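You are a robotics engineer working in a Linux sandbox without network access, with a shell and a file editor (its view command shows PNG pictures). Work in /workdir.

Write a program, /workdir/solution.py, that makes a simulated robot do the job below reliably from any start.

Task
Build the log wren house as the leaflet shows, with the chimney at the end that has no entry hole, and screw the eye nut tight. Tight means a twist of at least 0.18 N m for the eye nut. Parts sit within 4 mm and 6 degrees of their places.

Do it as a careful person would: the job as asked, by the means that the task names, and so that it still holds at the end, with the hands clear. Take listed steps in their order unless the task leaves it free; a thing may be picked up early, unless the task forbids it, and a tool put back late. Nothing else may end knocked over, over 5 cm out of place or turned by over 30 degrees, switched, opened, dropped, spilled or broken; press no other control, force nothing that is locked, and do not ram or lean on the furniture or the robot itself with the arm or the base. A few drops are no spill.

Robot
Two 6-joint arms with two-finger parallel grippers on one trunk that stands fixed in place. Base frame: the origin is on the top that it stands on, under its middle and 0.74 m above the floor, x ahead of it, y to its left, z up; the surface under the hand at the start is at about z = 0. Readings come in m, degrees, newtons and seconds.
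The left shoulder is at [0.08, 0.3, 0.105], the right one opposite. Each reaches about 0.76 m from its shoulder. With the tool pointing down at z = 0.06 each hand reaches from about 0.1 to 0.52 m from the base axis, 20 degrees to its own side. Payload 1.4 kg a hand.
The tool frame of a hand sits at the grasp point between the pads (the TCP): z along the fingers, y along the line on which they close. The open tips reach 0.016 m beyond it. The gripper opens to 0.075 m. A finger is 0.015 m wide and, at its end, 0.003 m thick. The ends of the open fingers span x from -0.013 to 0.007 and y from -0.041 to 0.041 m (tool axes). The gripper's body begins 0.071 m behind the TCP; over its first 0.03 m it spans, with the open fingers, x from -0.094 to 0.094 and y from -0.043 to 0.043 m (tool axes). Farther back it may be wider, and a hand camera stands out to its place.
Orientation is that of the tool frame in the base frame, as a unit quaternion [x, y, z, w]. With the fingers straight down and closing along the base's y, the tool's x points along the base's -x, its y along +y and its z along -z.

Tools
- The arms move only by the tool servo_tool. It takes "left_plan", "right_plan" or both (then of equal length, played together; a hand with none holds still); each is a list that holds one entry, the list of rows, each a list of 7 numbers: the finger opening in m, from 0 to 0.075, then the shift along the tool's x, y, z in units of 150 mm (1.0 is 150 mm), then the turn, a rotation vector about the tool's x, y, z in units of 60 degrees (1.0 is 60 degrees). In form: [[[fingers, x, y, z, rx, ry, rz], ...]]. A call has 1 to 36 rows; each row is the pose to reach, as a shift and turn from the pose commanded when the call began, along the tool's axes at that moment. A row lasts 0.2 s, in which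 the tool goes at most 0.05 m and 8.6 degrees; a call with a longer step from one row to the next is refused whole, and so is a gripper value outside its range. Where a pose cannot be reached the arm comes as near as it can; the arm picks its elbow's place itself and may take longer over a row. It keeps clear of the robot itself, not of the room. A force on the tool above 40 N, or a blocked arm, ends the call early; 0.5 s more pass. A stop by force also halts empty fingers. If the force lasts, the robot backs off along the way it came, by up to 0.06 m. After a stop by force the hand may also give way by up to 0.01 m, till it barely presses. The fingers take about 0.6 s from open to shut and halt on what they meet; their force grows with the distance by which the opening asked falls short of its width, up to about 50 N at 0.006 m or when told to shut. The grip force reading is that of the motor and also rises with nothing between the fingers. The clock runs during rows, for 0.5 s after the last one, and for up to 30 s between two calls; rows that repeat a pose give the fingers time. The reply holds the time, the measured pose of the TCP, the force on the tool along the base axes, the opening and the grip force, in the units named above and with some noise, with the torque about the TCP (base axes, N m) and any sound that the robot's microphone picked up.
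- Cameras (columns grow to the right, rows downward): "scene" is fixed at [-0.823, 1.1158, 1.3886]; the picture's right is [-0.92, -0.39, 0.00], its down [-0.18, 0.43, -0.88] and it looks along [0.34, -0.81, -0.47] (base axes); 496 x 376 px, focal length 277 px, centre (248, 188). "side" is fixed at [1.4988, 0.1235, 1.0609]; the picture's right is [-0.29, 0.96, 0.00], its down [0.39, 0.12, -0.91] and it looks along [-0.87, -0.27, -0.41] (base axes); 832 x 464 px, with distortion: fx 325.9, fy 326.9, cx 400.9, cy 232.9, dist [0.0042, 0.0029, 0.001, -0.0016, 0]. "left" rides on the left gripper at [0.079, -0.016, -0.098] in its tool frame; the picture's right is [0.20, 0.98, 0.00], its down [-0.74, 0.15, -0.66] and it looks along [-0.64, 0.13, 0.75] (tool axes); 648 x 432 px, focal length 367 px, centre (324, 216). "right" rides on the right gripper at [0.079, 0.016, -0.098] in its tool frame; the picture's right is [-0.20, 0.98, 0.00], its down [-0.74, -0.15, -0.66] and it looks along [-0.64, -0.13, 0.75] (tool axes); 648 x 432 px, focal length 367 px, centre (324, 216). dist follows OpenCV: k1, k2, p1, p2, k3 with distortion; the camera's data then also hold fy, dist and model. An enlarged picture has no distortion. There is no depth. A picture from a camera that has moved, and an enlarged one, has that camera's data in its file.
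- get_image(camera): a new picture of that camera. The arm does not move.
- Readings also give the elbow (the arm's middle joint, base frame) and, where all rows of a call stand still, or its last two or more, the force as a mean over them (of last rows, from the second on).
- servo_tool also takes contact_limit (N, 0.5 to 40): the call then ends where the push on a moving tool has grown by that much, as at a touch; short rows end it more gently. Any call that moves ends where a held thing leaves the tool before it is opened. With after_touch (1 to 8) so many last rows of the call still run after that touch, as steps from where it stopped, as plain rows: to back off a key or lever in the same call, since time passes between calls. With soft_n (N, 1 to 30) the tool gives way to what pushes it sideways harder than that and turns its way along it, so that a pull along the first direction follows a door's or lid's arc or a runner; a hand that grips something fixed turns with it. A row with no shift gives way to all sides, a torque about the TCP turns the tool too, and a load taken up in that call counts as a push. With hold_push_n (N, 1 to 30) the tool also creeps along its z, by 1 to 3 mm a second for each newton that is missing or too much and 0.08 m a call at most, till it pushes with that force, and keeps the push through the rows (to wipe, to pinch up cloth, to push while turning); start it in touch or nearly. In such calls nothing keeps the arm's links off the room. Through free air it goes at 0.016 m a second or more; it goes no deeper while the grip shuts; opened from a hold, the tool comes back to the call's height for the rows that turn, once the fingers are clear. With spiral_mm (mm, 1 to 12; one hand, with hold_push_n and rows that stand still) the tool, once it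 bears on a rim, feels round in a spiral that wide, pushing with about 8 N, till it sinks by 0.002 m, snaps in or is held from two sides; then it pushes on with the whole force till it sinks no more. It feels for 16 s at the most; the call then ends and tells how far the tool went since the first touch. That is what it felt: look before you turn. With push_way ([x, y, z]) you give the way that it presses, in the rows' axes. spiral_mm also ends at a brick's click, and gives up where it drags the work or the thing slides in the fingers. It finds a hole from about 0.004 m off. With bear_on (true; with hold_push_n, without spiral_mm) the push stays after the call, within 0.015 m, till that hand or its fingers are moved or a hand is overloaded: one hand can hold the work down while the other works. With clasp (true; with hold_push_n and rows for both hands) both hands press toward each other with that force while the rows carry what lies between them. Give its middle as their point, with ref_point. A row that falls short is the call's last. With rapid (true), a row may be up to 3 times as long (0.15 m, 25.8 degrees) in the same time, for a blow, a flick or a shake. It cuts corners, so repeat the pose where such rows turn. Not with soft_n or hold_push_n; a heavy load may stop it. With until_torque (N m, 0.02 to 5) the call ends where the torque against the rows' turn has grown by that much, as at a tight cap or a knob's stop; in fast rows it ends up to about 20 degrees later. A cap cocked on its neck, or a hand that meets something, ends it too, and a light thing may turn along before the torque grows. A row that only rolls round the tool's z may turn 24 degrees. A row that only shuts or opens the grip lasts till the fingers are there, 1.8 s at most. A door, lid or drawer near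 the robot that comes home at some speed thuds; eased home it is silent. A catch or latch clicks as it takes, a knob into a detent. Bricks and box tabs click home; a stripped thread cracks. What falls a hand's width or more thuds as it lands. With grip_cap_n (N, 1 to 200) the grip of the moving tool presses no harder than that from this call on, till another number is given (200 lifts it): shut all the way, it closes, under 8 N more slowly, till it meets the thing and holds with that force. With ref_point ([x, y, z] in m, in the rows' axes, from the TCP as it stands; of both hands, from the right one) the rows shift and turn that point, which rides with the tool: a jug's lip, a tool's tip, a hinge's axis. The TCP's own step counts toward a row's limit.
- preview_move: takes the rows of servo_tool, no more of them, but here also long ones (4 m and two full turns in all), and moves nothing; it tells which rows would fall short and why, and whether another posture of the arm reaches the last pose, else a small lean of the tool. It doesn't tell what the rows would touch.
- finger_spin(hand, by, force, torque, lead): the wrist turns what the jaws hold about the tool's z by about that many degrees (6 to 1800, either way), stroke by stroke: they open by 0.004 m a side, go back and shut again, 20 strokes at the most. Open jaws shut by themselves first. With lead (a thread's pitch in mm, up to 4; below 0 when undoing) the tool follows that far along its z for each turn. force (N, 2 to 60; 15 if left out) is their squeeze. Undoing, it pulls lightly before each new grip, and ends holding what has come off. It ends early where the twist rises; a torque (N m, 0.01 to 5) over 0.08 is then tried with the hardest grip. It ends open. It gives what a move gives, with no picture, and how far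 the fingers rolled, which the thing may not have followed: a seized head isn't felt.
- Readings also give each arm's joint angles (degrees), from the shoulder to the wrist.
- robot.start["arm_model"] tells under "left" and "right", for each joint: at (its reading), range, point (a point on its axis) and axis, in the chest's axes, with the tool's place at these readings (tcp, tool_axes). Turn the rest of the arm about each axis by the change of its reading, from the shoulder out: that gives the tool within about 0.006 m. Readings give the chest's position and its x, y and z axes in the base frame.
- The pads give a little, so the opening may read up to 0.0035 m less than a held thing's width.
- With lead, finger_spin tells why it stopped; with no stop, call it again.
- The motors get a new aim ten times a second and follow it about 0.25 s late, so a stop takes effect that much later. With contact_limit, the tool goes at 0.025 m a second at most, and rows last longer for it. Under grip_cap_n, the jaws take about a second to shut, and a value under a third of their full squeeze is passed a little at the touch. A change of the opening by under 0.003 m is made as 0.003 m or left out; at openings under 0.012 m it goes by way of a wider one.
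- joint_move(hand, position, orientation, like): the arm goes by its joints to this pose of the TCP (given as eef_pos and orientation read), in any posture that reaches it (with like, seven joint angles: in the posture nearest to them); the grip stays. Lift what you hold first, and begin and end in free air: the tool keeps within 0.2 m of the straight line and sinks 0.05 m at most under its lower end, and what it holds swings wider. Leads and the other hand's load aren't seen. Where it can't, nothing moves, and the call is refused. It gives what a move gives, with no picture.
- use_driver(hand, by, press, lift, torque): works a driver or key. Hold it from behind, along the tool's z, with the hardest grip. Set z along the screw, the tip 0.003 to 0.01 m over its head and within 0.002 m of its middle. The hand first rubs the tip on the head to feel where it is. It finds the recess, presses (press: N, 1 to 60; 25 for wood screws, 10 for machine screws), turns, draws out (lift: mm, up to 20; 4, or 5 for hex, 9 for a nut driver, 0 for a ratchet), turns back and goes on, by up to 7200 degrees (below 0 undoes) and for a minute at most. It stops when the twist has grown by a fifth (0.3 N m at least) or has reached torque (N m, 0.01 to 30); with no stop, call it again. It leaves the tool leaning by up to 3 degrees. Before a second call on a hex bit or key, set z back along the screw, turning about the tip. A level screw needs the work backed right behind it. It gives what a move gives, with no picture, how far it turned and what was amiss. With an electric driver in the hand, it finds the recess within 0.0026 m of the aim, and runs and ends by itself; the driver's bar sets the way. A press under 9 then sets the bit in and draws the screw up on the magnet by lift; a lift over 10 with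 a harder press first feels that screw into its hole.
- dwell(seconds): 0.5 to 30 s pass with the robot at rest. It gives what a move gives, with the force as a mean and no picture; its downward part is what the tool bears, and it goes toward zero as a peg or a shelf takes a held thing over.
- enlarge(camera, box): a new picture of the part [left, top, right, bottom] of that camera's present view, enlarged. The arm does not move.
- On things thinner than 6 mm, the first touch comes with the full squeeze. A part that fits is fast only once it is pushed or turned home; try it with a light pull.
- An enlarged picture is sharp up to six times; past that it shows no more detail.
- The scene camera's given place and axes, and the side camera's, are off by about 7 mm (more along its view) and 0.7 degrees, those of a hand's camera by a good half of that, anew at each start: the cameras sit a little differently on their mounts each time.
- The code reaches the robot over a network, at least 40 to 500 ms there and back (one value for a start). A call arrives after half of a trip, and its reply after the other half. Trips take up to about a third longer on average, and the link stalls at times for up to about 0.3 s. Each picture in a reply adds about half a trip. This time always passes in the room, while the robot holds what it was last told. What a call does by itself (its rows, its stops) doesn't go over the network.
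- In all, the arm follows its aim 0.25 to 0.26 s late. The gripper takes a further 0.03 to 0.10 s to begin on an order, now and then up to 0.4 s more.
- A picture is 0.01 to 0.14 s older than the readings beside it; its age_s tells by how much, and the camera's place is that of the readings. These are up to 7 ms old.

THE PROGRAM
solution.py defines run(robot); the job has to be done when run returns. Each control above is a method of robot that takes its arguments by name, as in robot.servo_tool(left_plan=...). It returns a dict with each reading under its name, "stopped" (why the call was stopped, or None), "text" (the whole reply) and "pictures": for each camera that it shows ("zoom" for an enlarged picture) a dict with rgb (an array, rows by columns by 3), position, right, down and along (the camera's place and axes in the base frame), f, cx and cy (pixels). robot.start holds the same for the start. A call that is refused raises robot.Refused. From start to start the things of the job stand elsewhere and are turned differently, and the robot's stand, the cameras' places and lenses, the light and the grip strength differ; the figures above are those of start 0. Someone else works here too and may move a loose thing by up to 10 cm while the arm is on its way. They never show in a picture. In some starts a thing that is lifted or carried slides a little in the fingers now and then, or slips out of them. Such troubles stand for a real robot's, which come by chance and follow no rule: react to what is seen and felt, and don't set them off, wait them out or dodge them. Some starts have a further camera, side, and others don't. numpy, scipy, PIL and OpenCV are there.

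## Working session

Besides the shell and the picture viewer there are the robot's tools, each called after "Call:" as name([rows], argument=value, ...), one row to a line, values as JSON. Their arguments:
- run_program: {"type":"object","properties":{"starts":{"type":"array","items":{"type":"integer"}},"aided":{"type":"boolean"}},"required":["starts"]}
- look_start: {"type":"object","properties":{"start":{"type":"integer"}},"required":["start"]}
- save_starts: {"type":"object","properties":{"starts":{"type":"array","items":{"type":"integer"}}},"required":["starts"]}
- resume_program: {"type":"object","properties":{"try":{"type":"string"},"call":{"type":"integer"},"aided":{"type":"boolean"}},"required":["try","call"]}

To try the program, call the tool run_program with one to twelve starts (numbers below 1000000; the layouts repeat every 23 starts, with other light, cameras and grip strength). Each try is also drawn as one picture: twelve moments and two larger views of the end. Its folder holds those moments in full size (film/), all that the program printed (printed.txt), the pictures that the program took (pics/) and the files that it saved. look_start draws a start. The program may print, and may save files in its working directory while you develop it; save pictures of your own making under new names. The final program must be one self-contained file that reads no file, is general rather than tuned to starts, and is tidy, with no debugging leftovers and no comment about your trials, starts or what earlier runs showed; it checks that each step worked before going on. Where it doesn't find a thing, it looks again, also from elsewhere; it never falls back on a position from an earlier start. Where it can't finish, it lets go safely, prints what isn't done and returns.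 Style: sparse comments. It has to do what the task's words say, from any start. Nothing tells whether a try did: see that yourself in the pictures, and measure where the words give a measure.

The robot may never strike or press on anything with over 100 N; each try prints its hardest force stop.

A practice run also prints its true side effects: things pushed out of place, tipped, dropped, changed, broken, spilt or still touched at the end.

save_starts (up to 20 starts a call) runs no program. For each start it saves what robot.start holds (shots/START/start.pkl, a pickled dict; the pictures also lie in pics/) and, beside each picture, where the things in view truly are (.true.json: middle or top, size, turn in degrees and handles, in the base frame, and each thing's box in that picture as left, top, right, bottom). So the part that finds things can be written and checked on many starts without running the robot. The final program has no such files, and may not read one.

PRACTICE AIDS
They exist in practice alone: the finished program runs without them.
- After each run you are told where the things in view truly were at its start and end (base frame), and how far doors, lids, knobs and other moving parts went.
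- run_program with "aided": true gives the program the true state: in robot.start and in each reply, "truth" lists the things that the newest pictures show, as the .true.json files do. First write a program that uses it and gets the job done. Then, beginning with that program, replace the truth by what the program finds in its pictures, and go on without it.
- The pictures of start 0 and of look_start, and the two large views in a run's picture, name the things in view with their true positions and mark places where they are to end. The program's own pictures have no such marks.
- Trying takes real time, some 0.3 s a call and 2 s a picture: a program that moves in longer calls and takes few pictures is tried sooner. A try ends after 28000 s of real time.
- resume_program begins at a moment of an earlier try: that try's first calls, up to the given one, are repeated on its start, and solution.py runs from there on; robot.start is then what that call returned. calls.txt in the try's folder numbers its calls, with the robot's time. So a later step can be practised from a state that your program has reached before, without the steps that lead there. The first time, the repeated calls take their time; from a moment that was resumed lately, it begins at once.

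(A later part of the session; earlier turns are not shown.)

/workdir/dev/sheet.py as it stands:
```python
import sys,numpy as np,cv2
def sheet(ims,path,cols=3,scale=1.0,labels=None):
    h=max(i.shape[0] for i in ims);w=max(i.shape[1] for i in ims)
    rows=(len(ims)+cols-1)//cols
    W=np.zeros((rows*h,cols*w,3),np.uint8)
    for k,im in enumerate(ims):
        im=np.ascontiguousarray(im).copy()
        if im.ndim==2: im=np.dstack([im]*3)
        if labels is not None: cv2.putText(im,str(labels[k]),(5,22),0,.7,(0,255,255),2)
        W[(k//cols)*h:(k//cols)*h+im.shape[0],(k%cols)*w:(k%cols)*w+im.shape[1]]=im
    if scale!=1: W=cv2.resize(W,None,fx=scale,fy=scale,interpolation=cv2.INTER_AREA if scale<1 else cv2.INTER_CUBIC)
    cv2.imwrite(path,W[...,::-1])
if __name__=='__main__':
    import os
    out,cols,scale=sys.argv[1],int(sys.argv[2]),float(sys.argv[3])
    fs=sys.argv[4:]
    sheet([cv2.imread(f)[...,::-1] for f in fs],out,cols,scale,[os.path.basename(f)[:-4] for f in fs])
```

View /workdir/v/a.png

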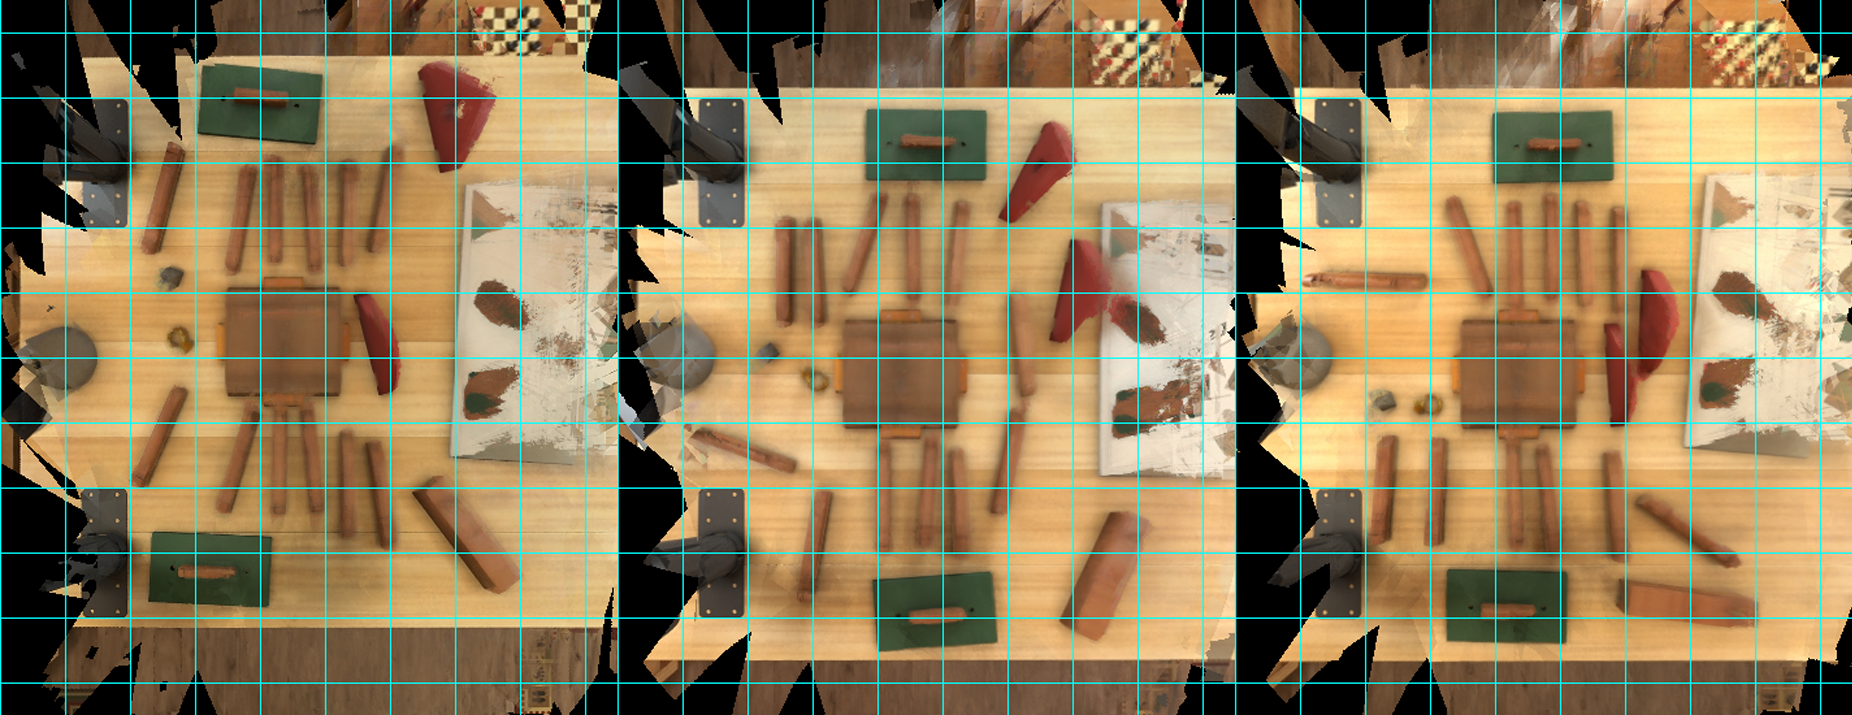

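```bash
cd /workdir && ls && wc -l src/*.py dev/*.py && cat src/a_geo.py
```

```text
dev
pics
runs
shots
solution.py
src
start0
v
  156 src/a_geo.py
  224 src/b_shapes.py
  296 src/c_vision.py
   59 dev/boot.py
   27 dev/cal.py
   73 dev/dimfit.py
   56 dev/fitkin.py
   24 dev/gen2.py
   32 dev/genviews.py
   56 dev/kin.py
   17 dev/kin0.py
   19 dev/lib.py
   15 dev/plane.py
   78 dev/sfm.py
   17 dev/sheet.py
    6 dev/t1.py
   25 dev/t10.py
   12 dev/t11.py
   35 dev/t12.py
   12 dev/t13.py
   27 dev/t2.py
   19 dev/t3.py
   14 dev/t4.py
   30 dev/t5.py
   42 dev/t6.py
   28 dev/t7.py
   14 dev/t8.py
   36 dev/t9.py
   25 dev/truecam.py
 1474 total
"""Builds the log wren house with two arms, guided by their hand cameras."""
import itertools
import math

import cv2
import numpy as np
from scipy.linalg import block_diag
from scipy.spatial import ConvexHull
from scipy.spatial.transform import Rotation

MM = 0.001
DEG = math.pi / 180
EX, EY, EZ = np.eye(3)
DOWN = np.diag([-1.0, 1.0, -1.0])


# ---------------------------------------------------------------- geometry

def rot(v):
    return cv2.Rodrigues(np.array(v, float))[0]


def rotvec(R):
    return Rotation.from_matrix(R[:3, :3]).as_rotvec()


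def about(axis, angle):
    """Rotation about a coordinate axis, for one angle or a stack of them."""
    c, s = np.cos(angle), np.sin(angle)
    R, i, j = np.zeros(np.shape(angle) + (3, 3)), (axis + 1) % 3, (axis + 2) % 3
    R[..., axis, axis], R[..., i, i], R[..., j, j], R[..., j, i], R[..., i, j] = 1, c, c, s, -s
    return R


def frame(R=np.eye(3), t=(0, 0, 0)):
    T = np.zeros(np.broadcast_shapes(np.shape(R)[:-2], np.shape(t)[:-1]) + (4, 4))
    T[..., :3, :3], T[..., :3, 3], T[..., 3, 3] = R, t, 1
    return T


def shift(*t):
    return frame(t=t if len(t) == 3 else t[0])


def turn(v):
    return frame(rot(v))


def inv(T):
    return frame(T[:3, :3].T, -T[:3, :3].T @ T[:3, 3])


def put(T, points):
    """Points moved by a pose; a stack of poses gives a stack of results."""
    t = T[..., :3, 3] if np.ndim(points) == 1 or T.ndim == 2 else T[..., None, :3, 3]
    return np.asarray(points) @ np.swapaxes(T[..., :3, :3], -1, -2) + t


def unit(v):
    v = np.asarray(v, float)
    return v / np.maximum(np.linalg.norm(v, axis=-1, keepdims=True), 1e-12)


def norm(v):
    return np.linalg.norm(v, axis=-1)


def cross(a, b):
    return np.stack([a[..., 1] * b[..., 2] - a[..., 2] * b[..., 1],
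                     a[..., 2] * b[..., 0] - a[..., 0] * b[..., 2],
                     a[..., 0] * b[..., 1] - a[..., 1] * b[..., 0]], -1)


def wrap(a, period=2 * math.pi):
    return (a + period / 2) % period - period / 2


def yaw_of(T):
    return math.atan2(T[1, 0], T[0, 0])


def flat(x, y, yaw, z=0.0):
    return frame(about(2, yaw), np.stack(np.broadcast_arrays(x, y, z), -1))


def blend(A, B, t):
    R = rot(t * rotvec(B[:3, :3] @ A[:3, :3].T)) @ A[:3, :3]
    return frame(R, A[:3, 3] + t * (B[:3, 3] - A[:3, 3]))


def gap(A, B):
    return norm(A[:3, 3] - B[:3, 3]), norm(rotvec(A[:3, :3] @ B[:3, :3].T))


def twists(T):
    """Base-frame twists of small shifts along and turns about the axes of T."""
    R = T[:3, :3]
    return np.block([[R, cross(T[:3, 3], R.T).T], [np.zeros((3, 3)), R]])


# ---------------------------------------------------------------- kinematics

UPPER, FORE, FORE_UP, WRIST = 0.264, 0.245, 0.060, 0.074
TCP_FROM_WRIST = np.array([0.044, 0.0, 0.1662])
TOOL_AHEAD = np.array([[0, 0, 1], [0, 1, 0], [-1, 0, 0]], float)


def joint_limits(side):
    base = (-173, 148) if side > 0 else (-148, 173)
    return np.array([base, (-88, 118), (2, 175), (-88, 88), (-88, 88), (-118, 118)]).T * DEG


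def forward(side, q):
    """Tool pose, and a point and the axis of each joint."""
    q = np.moveaxis(q, -1, 0)
    R1 = about(2, q[0])
    R3 = R1 @ about(1, q[1] + q[2] - math.pi / 2)
    R4 = R3 @ about(1, q[3])
    R5 = R4 @ about(2, q[4])
    R = R5 @ about(0, q[5]) @ TOOL_AHEAD
    p1 = R1[..., 2] * 0.105 + (0.06, 0.3 * side, 0)
    p2 = p1 + R1[..., 0] * 0.02
    p3 = p2 + UPPER * (R1 @ about(1, q[1]))[..., 2]
    p4 = p3 + R3 @ (FORE, 0, FORE_UP)
    p5 = p4 + WRIST * R4[..., 0]
    axes = np.stack([R1[..., 2], R1[..., 1], R1[..., 1], R1[..., 1], R4[..., 2], R5[..., 0]], -2)
    return frame(R, p5 + R @ TCP_FROM_WRIST), np.stack([p1, p2, p3, p4, p5, p5], -2), axes


def inverse(side, T):
    """Joint angles for one tool pose or a stack of them; NaN where out of reach."""
    R = T[..., :3, :3]
    w = T[..., :3, 3] - R @ TCP_FROM_WRIST - (0.06, 0.3 * side, 0.105)
    q1 = np.arctan2(w[..., 1], w[..., 0])
    c, s = np.cos(q1), np.sin(q1)
    out = R[..., 0, 2] * c + R[..., 1, 2] * s
    across = R[..., 1, :] * c[..., None] - R[..., 0, :] * s[..., None]
    pitch = wrap(np.arctan2(-R[..., 2, 2], out) - 1) + 1
    q5 = np.arcsin(np.clip(across[..., 2], -1, 1))
    q6 = np.arctan2(across[..., 0], across[..., 1])
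    r = np.hypot(w[..., 0], w[..., 1]) - 0.02 - WRIST * np.cos(pitch)
    z = w[..., 2] + WRIST * np.sin(pitch)
    d, fore = np.hypot(r, z), math.hypot(FORE, FORE_UP)
    with np.errstate(invalid="ignore"):
        q2 = np.arctan2(r, z) - np.arccos((UPPER ** 2 + d * d - fore ** 2) / (2 * UPPER * d))
        q3 = np.arccos((d * d - UPPER ** 2 - fore ** 2) / (2 * UPPER * fore)) + math.atan2(FORE_UP, FORE)
    return np.stack([q1, q2, q3, pitch - q2 - q3 + math.pi / 2, q5, q6], -1)


def leeway(side, q):
    """Angle left to the nearest joint limit; the elbow is kept off its straight line."""
    low, high = joint_limits(side)
    low[2] = 24 * DEG
    return np.nan_to_num(np.minimum(q - low, high - q).min(-1), nan=-1.0)
```

```bash
cd /workdir && cat src/b_shapes.py
```

```text
# ---------------------------------------------------------------- shapes of the parts

class Shape:
    """Convex pieces and marked lines (mm), sampled along their edges."""

    def __init__(self, pieces, marks=(), step=2.0):
        self.pieces = [np.array(p, float) * MM for p in pieces]
        self.planes, edges = [], []
        for k, V in enumerate(self.pieces):
            hull = ConvexHull(V)
            eq = hull.equations
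            self.planes.append(eq[np.unique(eq.round(5) + 0.0, axis=0, return_index=True)[1]])
            for i, corners in enumerate(hull.simplices):
                for n, j in enumerate(hull.neighbors[i]):
                    if j > i and eq[i, :3] @ eq[j, :3] < 0.99999:
                        edges.append((*V[np.delete(corners, n)], eq[i, :3], eq[j, :3], k))
        for line, normal in marks:
            line = np.array(line, float) * MM
            edges += [(a, b, unit(normal), unit(normal), -1) for a, b in zip(line, line[1:])]
        a, b, n1, n2, owner = map(np.array, zip(*edges))
        count = np.ceil(norm(b - a) / (step * MM) - 1e-6).astype(int)
        e = np.repeat(np.arange(len(a)), count)
        t = np.concatenate([(np.arange(n) + 0.5) / n for n in count])
        points = a[e] + t[:, None] * (b - a)[e]
        keep = np.ones(len(e), bool)
        for k, planes in enumerate(self.planes):
            buried = (points @ planes[:, :3].T + planes[:, 3]).max(1) < 2e-5
            keep &= ~buried | (owner[e] == k) | (owner[e] < 0)
        e = e[keep]
        self.points, self.along, self.n1, self.n2 = points[keep], unit(b - a)[e], n1[e], n2[e]
        self.crease = ((n1 * n2).sum(1) < 0.55)[e] | (owner[e] < 0)
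        self.length = (norm(b - a) / count)[e]
        self.corners = np.vstack(self.pieces)
        self.low, self.high = self.corners.min(0), self.corners.max(0)
        self.middle = (self.low + self.high) / 2
        self.radius = norm(self.corners - self.middle).max()
        self.balls = self.points[np.unique((self.points / (9 * MM)).round(), axis=0, return_index=True)[1]]
        self.bounds = np.c_[np.r_[np.eye(3), -np.eye(3)], np.r_[-self.high, self.low]]

    def distance(self, points, within):
        """Lower bound of each point's distance, tight for those within the given ones; negative inside."""
        d = np.abs(points - self.middle) - (self.high - self.low) / 2
        d = norm(np.maximum(d, 0)) + np.minimum(d.max(-1), 0)
        near = d < within
        if near.any():
            exact = np.min([(points[near] @ p[:, :3].T + p[:, 3]).max(-1) for p in self.planes], axis=0)
            d[near] = np.maximum(d[near], exact)
        return d


def box(x, y, z):
    spans = [(-v / 2, v / 2) if np.isscalar(v) else v for v in (x, y, z)]
    return np.array(list(itertools.product(*spans)), float)


def circle(radius, n=16):
    t = np.arange(n + 1) * 2 * math.pi / n
    return radius * np.c_[np.cos(t), np.sin(t)]


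def prism(outline, axis, *levels):
    return np.vstack([np.insert(np.array(outline, float), axis, v, axis=1) for v in levels])


def lathe(*rings):
    return np.vstack([prism(circle(r)[:-1], 2, z) for r, z in rings])


def square(side):
    return side / 2 * np.array([(-1, -1), (1, -1), (1, 1), (-1, 1), (-1, -1)])


DIM = dict(
    log_l=80, log_w=10.35, log_h=10.55, log_e=2.42, notch_c=55, notch_w=22.5, floor=5.35,
    base_x=84.65, base_y=84.55, base_z=14.9, sill_z=16.2, sill_c=55, rod_r=2.8, rod_z=180, washer=8,
    cleat_l=59.4, cleat_w=13.7, cleat_z=7.5, cleat_x=85.9, cleat_y=85.9,
    gable_l=79.6, gable_t=10.25, eave=12.4, apex=68.25, gable_n=5.5, gable_c=55, gable_w=22.5,
    peg_s=59.2, peg_r=3.05, peg_l=11.2, entry_z=30.7, entry_r=13.9,
    roof_l=90, roof_w=52.55, roof_t=5.6, handle_l=79.4, handle_w=13.5, handle_z=21.5, handle_y=0,
    hole_c=55.1, hole_y=0, hole_r=3.9,
    ridge_l=92.7, ridge_w=20.6, ridge_h=19.1, ridge_v=12.6, ridge_f=18.3, ridge_r=3.7, stub_x=58, stub_w=9.7,
    stub_z=31, chimney_w=24.3, chimney_h=33.3, flue=11.2,
    collar_r=10.5, collar_h=10.9, ring_z=26.45, ring_r=13.45, wire=3.1,
    fz0=14, fz1=-12.4, fz2=-38, fz3=-54.6, fx0=6.3, fx4=6.6, fb0=-4.3, fb1=-30.3, fb2=-50, fi0=-0.4, fi4=3.6,
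    fo0=2.9, fo1=7.5, fo2=18.1, fo3=25)


def log_pieces(d, bottom=None):
    def outline(z):
        y = d["log_w"] * np.maximum(1 - np.abs(z / d["log_h"]) ** d["log_e"], 0) ** (1 / d["log_e"])
        return np.r_[np.c_[y, z], np.c_[-y, z]]
    half = np.r_[0.45 * d["floor"], d["floor"], d["log_h"] * np.array([0.68, 0.82, 0.92, 0.98, 1.0])]
    z = np.r_[0.0, half, -half] if bottom is None else np.r_[half, bottom]
    full, band = outline(z), outline(z[np.abs(z) <= d["floor"]])
    inner, outer = d["notch_c"] - d["notch_w"] / 2, d["notch_c"] + d["notch_w"] / 2
    pieces, marks, w = [prism(full, 0, -inner, inner)], [], outline(half[1:2])[0, 0]
    for s in (1, -1):
        pieces += [prism(band, 0, s * inner, s * outer), prism(full, 0, s * outer, s * d["log_l"])]
        for x, up in itertools.product((inner, outer), (1, -1) if bottom is None else (1,)):
            marks.append(([(s * x, -w, up * d["floor"]), (s * x, w, up * d["floor"])], EZ * up))
    return pieces, marks


def base_pieces(d):
    pieces = [box(2 * d["base_x"], 2 * d["base_y"], (0, d["base_z"])),
              lathe((d["rod_r"], d["base_z"]), (d["rod_r"], d["rod_z"] - 1.5), (d["rod_r"] - 1, d["rod_z"]))]
    marks = [(prism(circle(d["washer"]), 2, d["base_z"] + 1), EZ)]
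    for s in (1, -1):
        at = np.array([0, s * d["sill_c"], d["sill_z"]])
        sill, lines = log_pieces(d, bottom=d["base_z"] - d["sill_z"])
        pieces += [p + at for p in sill]
        marks += [(line + at, normal) for line, normal in lines]
    return pieces, marks


def cleat_pieces(d):
    out, z = np.array([0, d["cleat_w"]]), (0, d["cleat_z"])
    return [p for s in (1, -1) for p in (box(s * (d["cleat_x"] + out), d["cleat_l"], z),
                                         box(d["cleat_l"], s * (d["cleat_y"] + out), z))], []


def gable_pieces(d, entry):
    end, n, t = d["gable_l"], d["gable_n"], d["gable_t"]
    inner, outer = d["gable_c"] - d["gable_w"] / 2, d["gable_c"] + d["gable_w"] / 2
    slope = math.atan2(d["apex"] - d["eave"], end)
    pieces = [prism([(-end, n), (end, n), (end, d["eave"]), (0, d["apex"]), (-end, d["eave"])], 1, -t, t),
              box(2 * inner, 2 * t, (0, n))]
    marks = []
    for s in (1, -1):
        peg = lathe((d["peg_r"], 0), (d["peg_r"], d["peg_l"] - 0.8), (d["peg_r"] - 0.8, d["peg_l"]))
        pieces += [box((s * outer, s * end), 2 * t, (0, n)),
                   (peg + EX * s * d["peg_s"]) @ rot(EY * s * slope).T + EZ * d["apex"]]
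        if entry:
            marks.append((prism(circle(d["entry_r"], 24) + (0, d["entry_z"]), 1, s * t), EY * s))
    return pieces, marks


def roof_pieces(d):
    w, z = d["handle_w"] / 2, d["handle_z"]
    section = np.array([(s * y, h) for s in (1, -1) for y, h in ((w, d["roof_t"]), (w, z - 2), (w - 2, z))])
    handle = prism(section + (d["handle_y"], 0), 0, -d["handle_l"] / 2, d["handle_l"] / 2)
    holes = [(prism(circle(d["hole_r"]) + (s * d["hole_c"], d["hole_y"]), 2, d["roof_t"]), EZ) for s in (1, -1)]
    return [box(2 * d["roof_l"], 2 * d["roof_w"], (0, d["roof_t"])), handle], holes


def ridge_pieces(d):
    w, h = d["ridge_w"], d["ridge_h"]
    halves = [prism([(0, d["ridge_v"]), (s * d["ridge_f"], 0), (s * w, 0), (s * w, h), (0, h)],
                    0, -d["ridge_l"], d["ridge_l"]) for s in (1, -1)]
    stub = box(d["stub_w"], d["stub_w"], (h, d["stub_z"])) + EX * d["stub_x"]
    return halves + [stub], [(prism(circle(d["ridge_r"]), 2, h), EZ)]


def chimney_pieces(d):
    w, h = d["chimney_w"], d["chimney_h"]
    return [box(w, w, (0, h))], [(prism(square(d["flue"]), 2, z), EZ * s) for z, s in ((0, -1), (h, 1))]


def nut_pieces(d):
    r, h = d["collar_r"], d["collar_h"]
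    wire = circle(d["wire"], 12)[:-1]
    hoops = [np.c_[c * (d["ring_r"] + wire[:, 0]), wire[:, 1], d["ring_z"] + s * (d["ring_r"] + wire[:, 0])]
             for c, s in circle(1)]
    collar = lathe((r - 0.8, 0), (r, 0.8), (r, h - 0.8), (r - 0.8, h))
    return [collar] + [np.r_[a, b] for a, b in zip(hoops, hoops[1:])], [(prism(circle(3.3), 2, 0), -EZ)]


def finger_pieces(d, side):
    def section(z, back, outer):
        t = (d["fz0"] - z) / 78
        front, inner = d["fx0"] + t * (d["fx4"] - d["fx0"]), d["fi0"] + t * (d["fi4"] - d["fi0"])
        return box((back, front), (side * inner, side * outer), (z, z))
    levels = [section(d["fz0"], d["fb0"], d["fo0"]), section(d["fz1"], d["fb1"], d["fo1"]),
              section(d["fz2"], d["fb2"], d["fo2"]), section(d["fz3"], -94, d["fo3"]), section(-62, -94, d["fo3"])]
    return [np.r_[a, b] for a, b in zip(levels, levels[1:])], []


def robot_pieces(d):
    mast = [lathe((24, 0), (24, 700)), lathe((58, 0), (58, 22))]
    return mast + [box((-40, 48), (s * 205, s * 395), (0, 22)) + EX * 60 for s in (1, -1)], []


BUILD = dict(palm=lambda d: ([box((-95, 10), 128, (-86, -61))], []), stand=robot_pieces,
             finger1=lambda d: finger_pieces(d, 1), finger2=lambda d: finger_pieces(d, -1),
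             log=log_pieces, base=base_pieces, cleats=cleat_pieces, roof=roof_pieces, ridge=ridge_pieces,
             plain=lambda d: gable_pieces(d, False), entry=lambda d: gable_pieces(d, True),
             chimney=chimney_pieces, nut=nut_pieces)
SHAPES = {kind: Shape(*build(DIM), step=1.0 if kind in ("nut", "chimney") else 2.0)
          for kind, build in BUILD.items()}


def finger_balls():
    balls = []
    for z in (14.2, 10, 5, 0, -6, -12, -19, -27, -37, -50):
        back, inner, outer = (np.interp(z, (-55, -38, -12, 14), v) for v in (
            (-94, -52, -30.5, -4.5), (3, 2, 1, 0), (25, 18, 7.5, 3)))
        r = (outer - inner) / 2 + 0.3
        count = int((7 - back) / max(5, 1.6 * r)) + 1
        balls += [(x, (inner + outer) / 2, z, r) for x in np.linspace(back + r, 7 - r, count)]
    return np.array(balls) * MM


FINGER_BALLS = finger_balls()
PALM_BALLS = np.array([(x, y, -74, 14) for x in np.linspace(-84, -3, 6) for y in (-31, -10, 10, 31)]) * MM
WRIST_BALLS = np.array([(-44, 0, z, 31) for z in (-100, -130, -160, -185)] + [(-80, 0, -95, 19), (85, -16, -108, 17)]
                       + [(x, -0.15 * x - 3, 0.1 * x - 118, 7) for x in range(-8, 70, 12)]) * MM


def hand_balls(opening):
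    finger = FINGER_BALLS + (0, opening / 2, 0, 0)
    return np.r_[finger, finger * (1, -1, 1, 1), PALM_BALLS]


def arm_balls(side, T, points, axes):
    """Centres and radii of balls that cover an arm behind its fingers."""
    shoulder, elbow, wrist, hand = (points[..., k, :] for k in (1, 2, 3, 4))
    motor = hand + 0.062 * axes[..., 4, :]
    links = [(motor, 0.04), (motor + 0.3 * (wrist - hand), 0.042), (wrist, 0.043), (elbow, 0.06)]
    links += [(elbow + t * (wrist - elbow), 0.044) for t in (0.2, 0.4, 0.6, 0.8)]
    links += [(shoulder + t * (elbow - shoulder), 0.05) for t in (0.3, 0.55, 0.8)]
    centres = np.concatenate([put(T, WRIST_BALLS[:, :3] * (1, side, 1)), np.stack([c for c, _ in links], -2)], -2)
    return centres, np.r_[WRIST_BALLS[:, 3], [r for _, r in links]]
```

```bash
cd /workdir && cat src/c_vision.py && cat dev/lib.py
```

```text
# ---------------------------------------------------------------- poses as unknowns

class Var:
    """Unknown numbers with a Gaussian prior."""

    def __init__(self, sigma, mean=None):
        self.info = np.diag(np.array(sigma, float) ** -2)
        self.mean = np.zeros(len(sigma)) if mean is None else np.array(mean, float)
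        self.x = self.mean.copy()


def nudge(x):
    return frame(rot(x[3:]), x[:3])


class ArmModel:
    """How the true hand and its camera differ from the readings: joint zeros, sag, foot and mount."""
    UNITS = np.r_[[DEG] * 12, [MM] * 3, [DEG] * 3, [MM] * 3, [DEG] * 3]
    USUAL = np.r_[0, 0.5, 0, 1, 0, 0, 0, 0.9, 0.7, 2.9, 3.7, 0, 7, 0, -1, 0, -1, 0, np.zeros(6)]
    SPREAD = np.r_[0.8, 0.7, 0.5, 2, 1.7, 3.5, 0.01, 0.4, 0.4, 0.8, 0.8, 0.01, 12, 8, 2, 0.3, 0.5, 0.01,
                   4, 4, 4, 0.3, 0.3, 0.3]

    def __init__(self, side):
        self.side, self.foot = side, shift(0.06, 0.3 * side, 0)
        right, along = unit([0.2030 * side, 0.9792, 0]), unit([-0.6430, 0.1333 * side, 0.7542])
        self.camera = frame(np.c_[right, np.cross(along, right), along], (0.0786, -0.0163 * side, -0.098))
        self.var = Var(self.SPREAD * self.UNITS, self.USUAL * self.UNITS)
        # With the fingers down, the grasp point is read to within a few millimetres.
        for x, y in ((0.25, 0.1), (0.42, 0.1), (0.25, 0.4), (0.42, 0.4)):
            T = frame(DOWN, (x, y * side, 0.06))
            J = Stance(self, inverse(side, T), 0).state()[1][self.var]
            J = (J[:3] + np.cross(J[3:].T, T[:3, 3]).T) / (np.array([[4], [7], [2.5]]) * MM)
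            self.var.info += J.T @ J

    def bend(self, q):
        """Each joint's lever under the hand's weight, and its error."""
        T, points, axes = forward(self.side, q)
        lever = -cross(axes, put(T, (-0.03, 0, -0.09))[..., None, :] - points)[..., 2]
        return lever, np.array([0, 0, 0, 0.1, 0.09, 0]) * DEG * np.tanh(lever / 0.013)

    def stand(self):
        return self.foot @ nudge(self.var.x[12:18]) @ inv(self.foot)

    def error(self, q):
        lever, play = self.bend(q)
        return self.var.x[:6] + self.var.x[6:12] * lever + play

    def chain(self, q, error=None):
        B = self.stand()
        T, points, axes = forward(self.side, q + (self.error(q) if error is None else error))
        return B @ T, put(B, points), axes @ B[:3, :3].T

    def joints(self, T):
        """Readings at which the true tool stands at T."""
        q = inverse(self.side, inv(self.stand()) @ T)
        return q - self.error(q - self.var.x[:6])

    def eye(self):
        return self.camera @ nudge(self.var.x[18:])


class Stance:
    """One arm at rest at given readings."""

    def __init__(self, model, q, opening, slack=0.1):
        self.model, self.q, self.opening = model, q, opening
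        self.slack = Var(np.array([1, 0.7, 0.7, 1, 1, 1]) * slack * DEG)
        self.lever, self.play = model.bend(q)

    def chain(self):
        x = self.model.var.x
        return self.model.chain(self.q, x[:6] + x[6:12] * self.lever + self.play + self.slack.x)

    def state(self):
        T, points, axes = self.chain()
        J = np.r_[cross(points, axes).T, axes.T]
        return T, {self.model.var: np.c_[J, J * self.lever, twists(self.model.foot), np.zeros((6, 6))], self.slack: J}

    def camera(self):
        T, links = self.state()
        T = T @ self.model.eye()
        links[self.model.var][:, 18:] = twists(T)
        return T, links


class Body:
    """A part; its pose is given in the base frame, or in the tool frame of the arm that holds it."""

    def __init__(self, kind, pose, holder=None):
        self.kind, self.shape, self.holder = kind, SHAPES[kind], holder
        self.set(pose)

    def set(self, pose, shift_mm=0.01, turn_deg=0.01):
        self.origin = pose.copy()
        self.var = Var(np.r_[np.ones(3) * shift_mm * MM, np.ones(3) * turn_deg * DEG])

    def loosen(self, shift_mm, turn_deg):
        self.set(self.pose, shift_mm, turn_deg)

    @property
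    def pose(self):
        return self.origin @ nudge(self.var.x)

    def state(self, stances):
        T, links = (np.eye(4), {}) if self.holder is None else stances[self.holder].state()
        T = T @ self.pose
        return T, {**links, self.var: twists(T)}


class Finger(Body):
    def __init__(self, holder, sign):
        super().__init__("finger1" if sign > 0 else "finger2", np.eye(4), holder)
        self.sign = sign

    def state(self, stances):
        T, links = stances[self.holder].state()
        return T @ shift(0, self.sign * stances[self.holder].opening / 2, 0), links


# ---------------------------------------------------------------- fitting edges

class View:
    """A hand camera's picture, with the stances of both arms."""

    def __init__(self, picture, side, stances):
        self.rgb, self.side, self.stances = picture["rgb"], side, stances
        self.f, self.centre = picture["f"], np.array([picture["cx"], picture["cy"]]) - 0.5
        self.size = np.array(self.rgb.shape[1::-1])

    def camera(self):
        return self.stances[self.side].camera()

    def project(self, C, points):
        local = (points - C[:3, 3]) @ C[:3, :3]
        depth = np.where(local[..., 2:] > 0.01, local[..., 2:], np.nan)
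        return np.nan_to_num(local[..., :2] / depth * self.f + self.centre, nan=-1e4), local

    def within(self, uv, margin=2):
        return ((uv > margin) & (uv < self.size - 1 - margin)).all(-1)

    def sample(self, uv):
        return cv2.remap(self.rgb, uv.astype(np.float32), None, cv2.INTER_LINEAR, borderMode=cv2.BORDER_REPLICATE)


def pierces(planes, points, eye, grow):
    """Which of the sight lines from the points to the eye pass through a convex piece."""
    a = points @ planes[:, :3].T + planes[:, 3] - grow
    b = planes[:, :3] @ eye + planes[:, 3] - grow
    t = a / np.where(np.abs(a - b) < 1e-12, 1e-12, a - b)
    enter = np.where(a > 0, np.where(b > 0, 2.0, t), 0.0).max(1)
    leave = np.where((a <= 0) & (b > 0), t, 1.0).min(1)
    return enter < leave


class Blockers:
    """What may hide an edge in a view: the bodies, both hands and the other arm."""

    def __init__(self, view, bodies):
        self.eye = view.camera()[0][:3, 3]
        solids = [(b.shape, b.state(view.stances)[0], -0.15 * MM) for b in bodies]
        self.centres, self.radii = np.zeros((0, 3)), np.zeros(0)
        for side, stance in view.stances.items():
            T, points, axes = stance.chain()
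            solids.append((SHAPES["palm"], T, 0.0))
            if not any(isinstance(b, Finger) for b in bodies):
                solids += [(f.shape, f.state(view.stances)[0], 1.2 * MM) for f in (Finger(side, 1), Finger(side, -1))]
            if side != view.side:
                self.centres, self.radii = arm_balls(side, T, points, axes)
        self.solids = [(shape, inv(T), grow) for shape, T, grow in solids]

    def hide(self, points):
        ray = points - self.eye
        to_ball = self.centres - self.eye
        t = np.clip(ray @ to_ball.T / (ray * ray).sum(1, keepdims=True), 0, 1)
        out = (norm(t[..., None] * ray[:, None] - to_ball) < self.radii + 3 * MM).any(1)
        for shape, Ti, grow in self.solids:
            p, e = put(Ti, points), put(Ti, self.eye)
            near = np.flatnonzero(pierces(shape.bounds, p, e, max(grow, 0)) & ~out)
            for planes in shape.planes:
                if len(near):
                    hit = pierces(planes, p[near], e, grow)
                    out[near[hit]] = True
                    near = near[~hit]
        return out


class Edges:
    """The visible edge points of one body in one view, and the picture's edges near them."""

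    def __init__(self, view, body, blockers, reach, limit=400):
        self.view, self.body = view, body
        shape, T, C = body.shape, body.state(view.stances)[0], view.camera()[0]
        sight = unit(put(inv(T), C[:3, 3]) - shape.points)
        f1, f2 = (sight * shape.n1).sum(1), (sight * shape.n2).sum(1)
        rim = f1 * f2 < 0
        i = np.flatnonzero(rim | (shape.crease & (np.minimum(f1, f2) > 0.12)))
        world = put(T, shape.points[i])
        uv, local = view.project(C, world)
        ok = view.within(uv, 4)
        if ok.any():
            ok[ok] = ~blockers.hide(world[ok])
        i, uv, local = i[ok], uv[ok], local[ok]
        d = shape.along[i] @ (C[:3, :3].T @ T[:3, :3]).T
        tangent = d[:, :2] - local[:, :2] * d[:, 2:] / local[:, 2:]
        pixels = norm(tangent) * shape.length[i] * view.f / local[:, 2]
        share = np.minimum(pixels / max(4.0, pixels.sum() / limit), 1) * (norm(tangent) > 0.15)
        ok = np.diff(np.floor(np.r_[0, np.cumsum(share)] + 1e-6)) > 0
        self.index, self.uv, self.tangent = i[ok], uv[ok], unit(tangent[ok])
        self.points, self.rim, self.count = shape.points[self.index], rim[self.index], int(ok.sum())
        self.normal = self.tangent[:, ::-1] * (1, -1)
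        if self.count:
            self.scale = view.f / np.median(local[ok, 2])
            self.reach = int(np.clip(reach * self.scale, 3, 60))
            self.search()

    def search(self):
        steps = np.arange(-self.reach - 4, self.reach + 5)
        grid = self.uv[:, None] + steps[None, :, None] * self.normal[:, None]
        rgb = np.mean([self.view.sample(grid + k * self.tangent[:, None]) for k in (-2, -1, 0, 1, 2)], axis=0)
        colour = np.log(rgb + 12) @ np.array([[0.3, 2.5, 0], [0.55, -2.5, 1.2], [0.15, 0, -1.2]])
        slope = (colour[:, 2:] - colour[:, :-2]) / 2
        size = norm(slope)
        sharp = norm(slope[:, 3:-3] - 0.35 * (slope[:, 6:] + slope[:, :-6]))
        left, mid, right = size[:, 2:-4], size[:, 3:-3], size[:, 4:-2]
        peak = (mid >= left) & (mid > right) & self.view.within(grid[:, 4:-4], 1)
        strength = np.where(peak, np.minimum(sharp, mid), 0)
        best = np.argsort(-strength, axis=1)[:, :5]
        place = steps[4:-4] + 0.5 * (left - right) / np.minimum(left - 2 * mid + right, -1e-9)
        self.found = np.take_along_axis(place, best, 1)
        strength = np.take_along_axis(strength, best, 1)
        self.weight = strength ** 2 / (strength ** 2 + 0.03 ** 2)
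        self.weight *= np.sqrt(strength / np.maximum(strength[:, :1], 1e-6))

    def linear(self, T, C):
        """Each point's present offset along its normal (pixels) and its gradient by the body's twist."""
        world = put(T, self.points)
        uv, local = self.view.project(C, world)
        g = np.c_[self.normal, -(self.normal * local[:, :2]).sum(1) / local[:, 2]] * self.view.f / local[:, 2:]
        g = g @ C[:3, :3].T
        return ((uv - self.uv) * self.normal).sum(1), np.c_[g, cross(world, g)]

    def match(self, offset, sigma):
        miss = self.found - offset[:, None]
        w = self.weight * np.exp(-0.5 * (miss / sigma) ** 2)
        total = w.sum(1)
        return (w * miss).sum(1) / np.maximum(total, 1e-9), total / (total + 0.15)

    def agreement(self, sigma=1.2):
        offset = self.linear(self.body.state(self.view.stances)[0], self.view.camera()[0])[0]
        return (self.weight * np.exp(-0.5 * ((self.found - offset[:, None]) / sigma) ** 2)).max(1)


def linearise(edges, columns, size):
    cameras, out = {}, []
    for e in edges:
        if e.view not in cameras:
            cameras[e.view] = e.view.camera()
        C, moves_camera = cameras[e.view]
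        T, moves_body = e.body.state(e.view.stances)
        A = np.zeros((6, size))
        for links, sign in ((moves_body, 1), (moves_camera, -1)):
            for var, J in links.items():
                if var in columns:
                    A[:, columns[var]] += sign * J
        out.append((e, *e.linear(T, C), A))
    return out


def fit(views, bodies, free, others=(), reaches=(3.0, 1.2)):
    """Moves the free unknowns until the bodies' edges lie on those of the pictures."""
    ends = np.cumsum([len(v.x) for v in free])
    columns = {v: slice(end - len(v.x), end) for v, end in zip(free, ends)}
    prior, mean = block_diag(*[v.info for v in free]), np.concatenate([v.mean for v in free])
    edges = []
    for reach in reaches:
        edges = []
        for view in views:
            blockers = Blockers(view, [*bodies, *others])
            edges += [e for e in (Edges(view, b, blockers, reach * MM) for b in bodies) if e.count > 3]
        for part in (0.5, 0.4, 0.3, 0.22, 0.15, 0.1, 0.07, 0.0):
            x = np.concatenate([v.x for v in free])
            H, g = prior.copy(), prior @ (mean - x)
            for e, offset, J, A in linearise(edges, columns, ends[-1]):
                sigma = max(0.8, 0.2 * MM * e.scale, part * e.reach)
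                miss, w = e.match(offset, sigma)
                w = w / (2 * max(1.0, 0.5 * sigma)) ** 2
                used = np.flatnonzero(A.any(0))
                A = A[:, used]
                H[np.ix_(used, used)] += A.T @ ((J.T * w) @ J) @ A
                g[used] += A.T @ (J.T @ (w * miss))
            step = np.linalg.solve(H, g)
            for v in free:
                v.x = v.x + step[columns[v]]
    return edges


import glob,pickle,sys,time,os
for _f in sorted(glob.glob('/workdir/src/*.py')):
    exec(compile(open(_f).read(),_f,'exec'))
sys.path.insert(0,'/workdir/dev')
from sheet import sheet
np.set_printoptions(precision=2,suppress=True,linewidth=200)
def draw(view,bodies,others=(),up=1,edges=None):
    im=cv2.resize(view.rgb,None,fx=up,fy=up,interpolation=cv2.INTER_CUBIC) if up!=1 else view.rgb.copy()
    bl=Blockers(view,[*bodies,*others])
    for b in bodies:
        e=Edges(view,b,bl,1.2*MM,limit=2000)
        if not e.count: continue
        a=e.agreement()
        for p,k in zip((e.uv+.5)*up-.5,a):
            cv2.circle(im,tuple(np.round(p*16).astype(int).tolist()),12,(0,255,0) if k>.3 else (0,120,255),-1,cv2.LINE_AA,4)
    return im
def readq(side,r):
    a=np.delete(r[('left','right')[side<0]+'_joint angles'],2)*DEG
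    return np.array([-side*a[0],a[1],a[2],a[3],side*(a[4]-math.pi/2),-side*a[5]])
```

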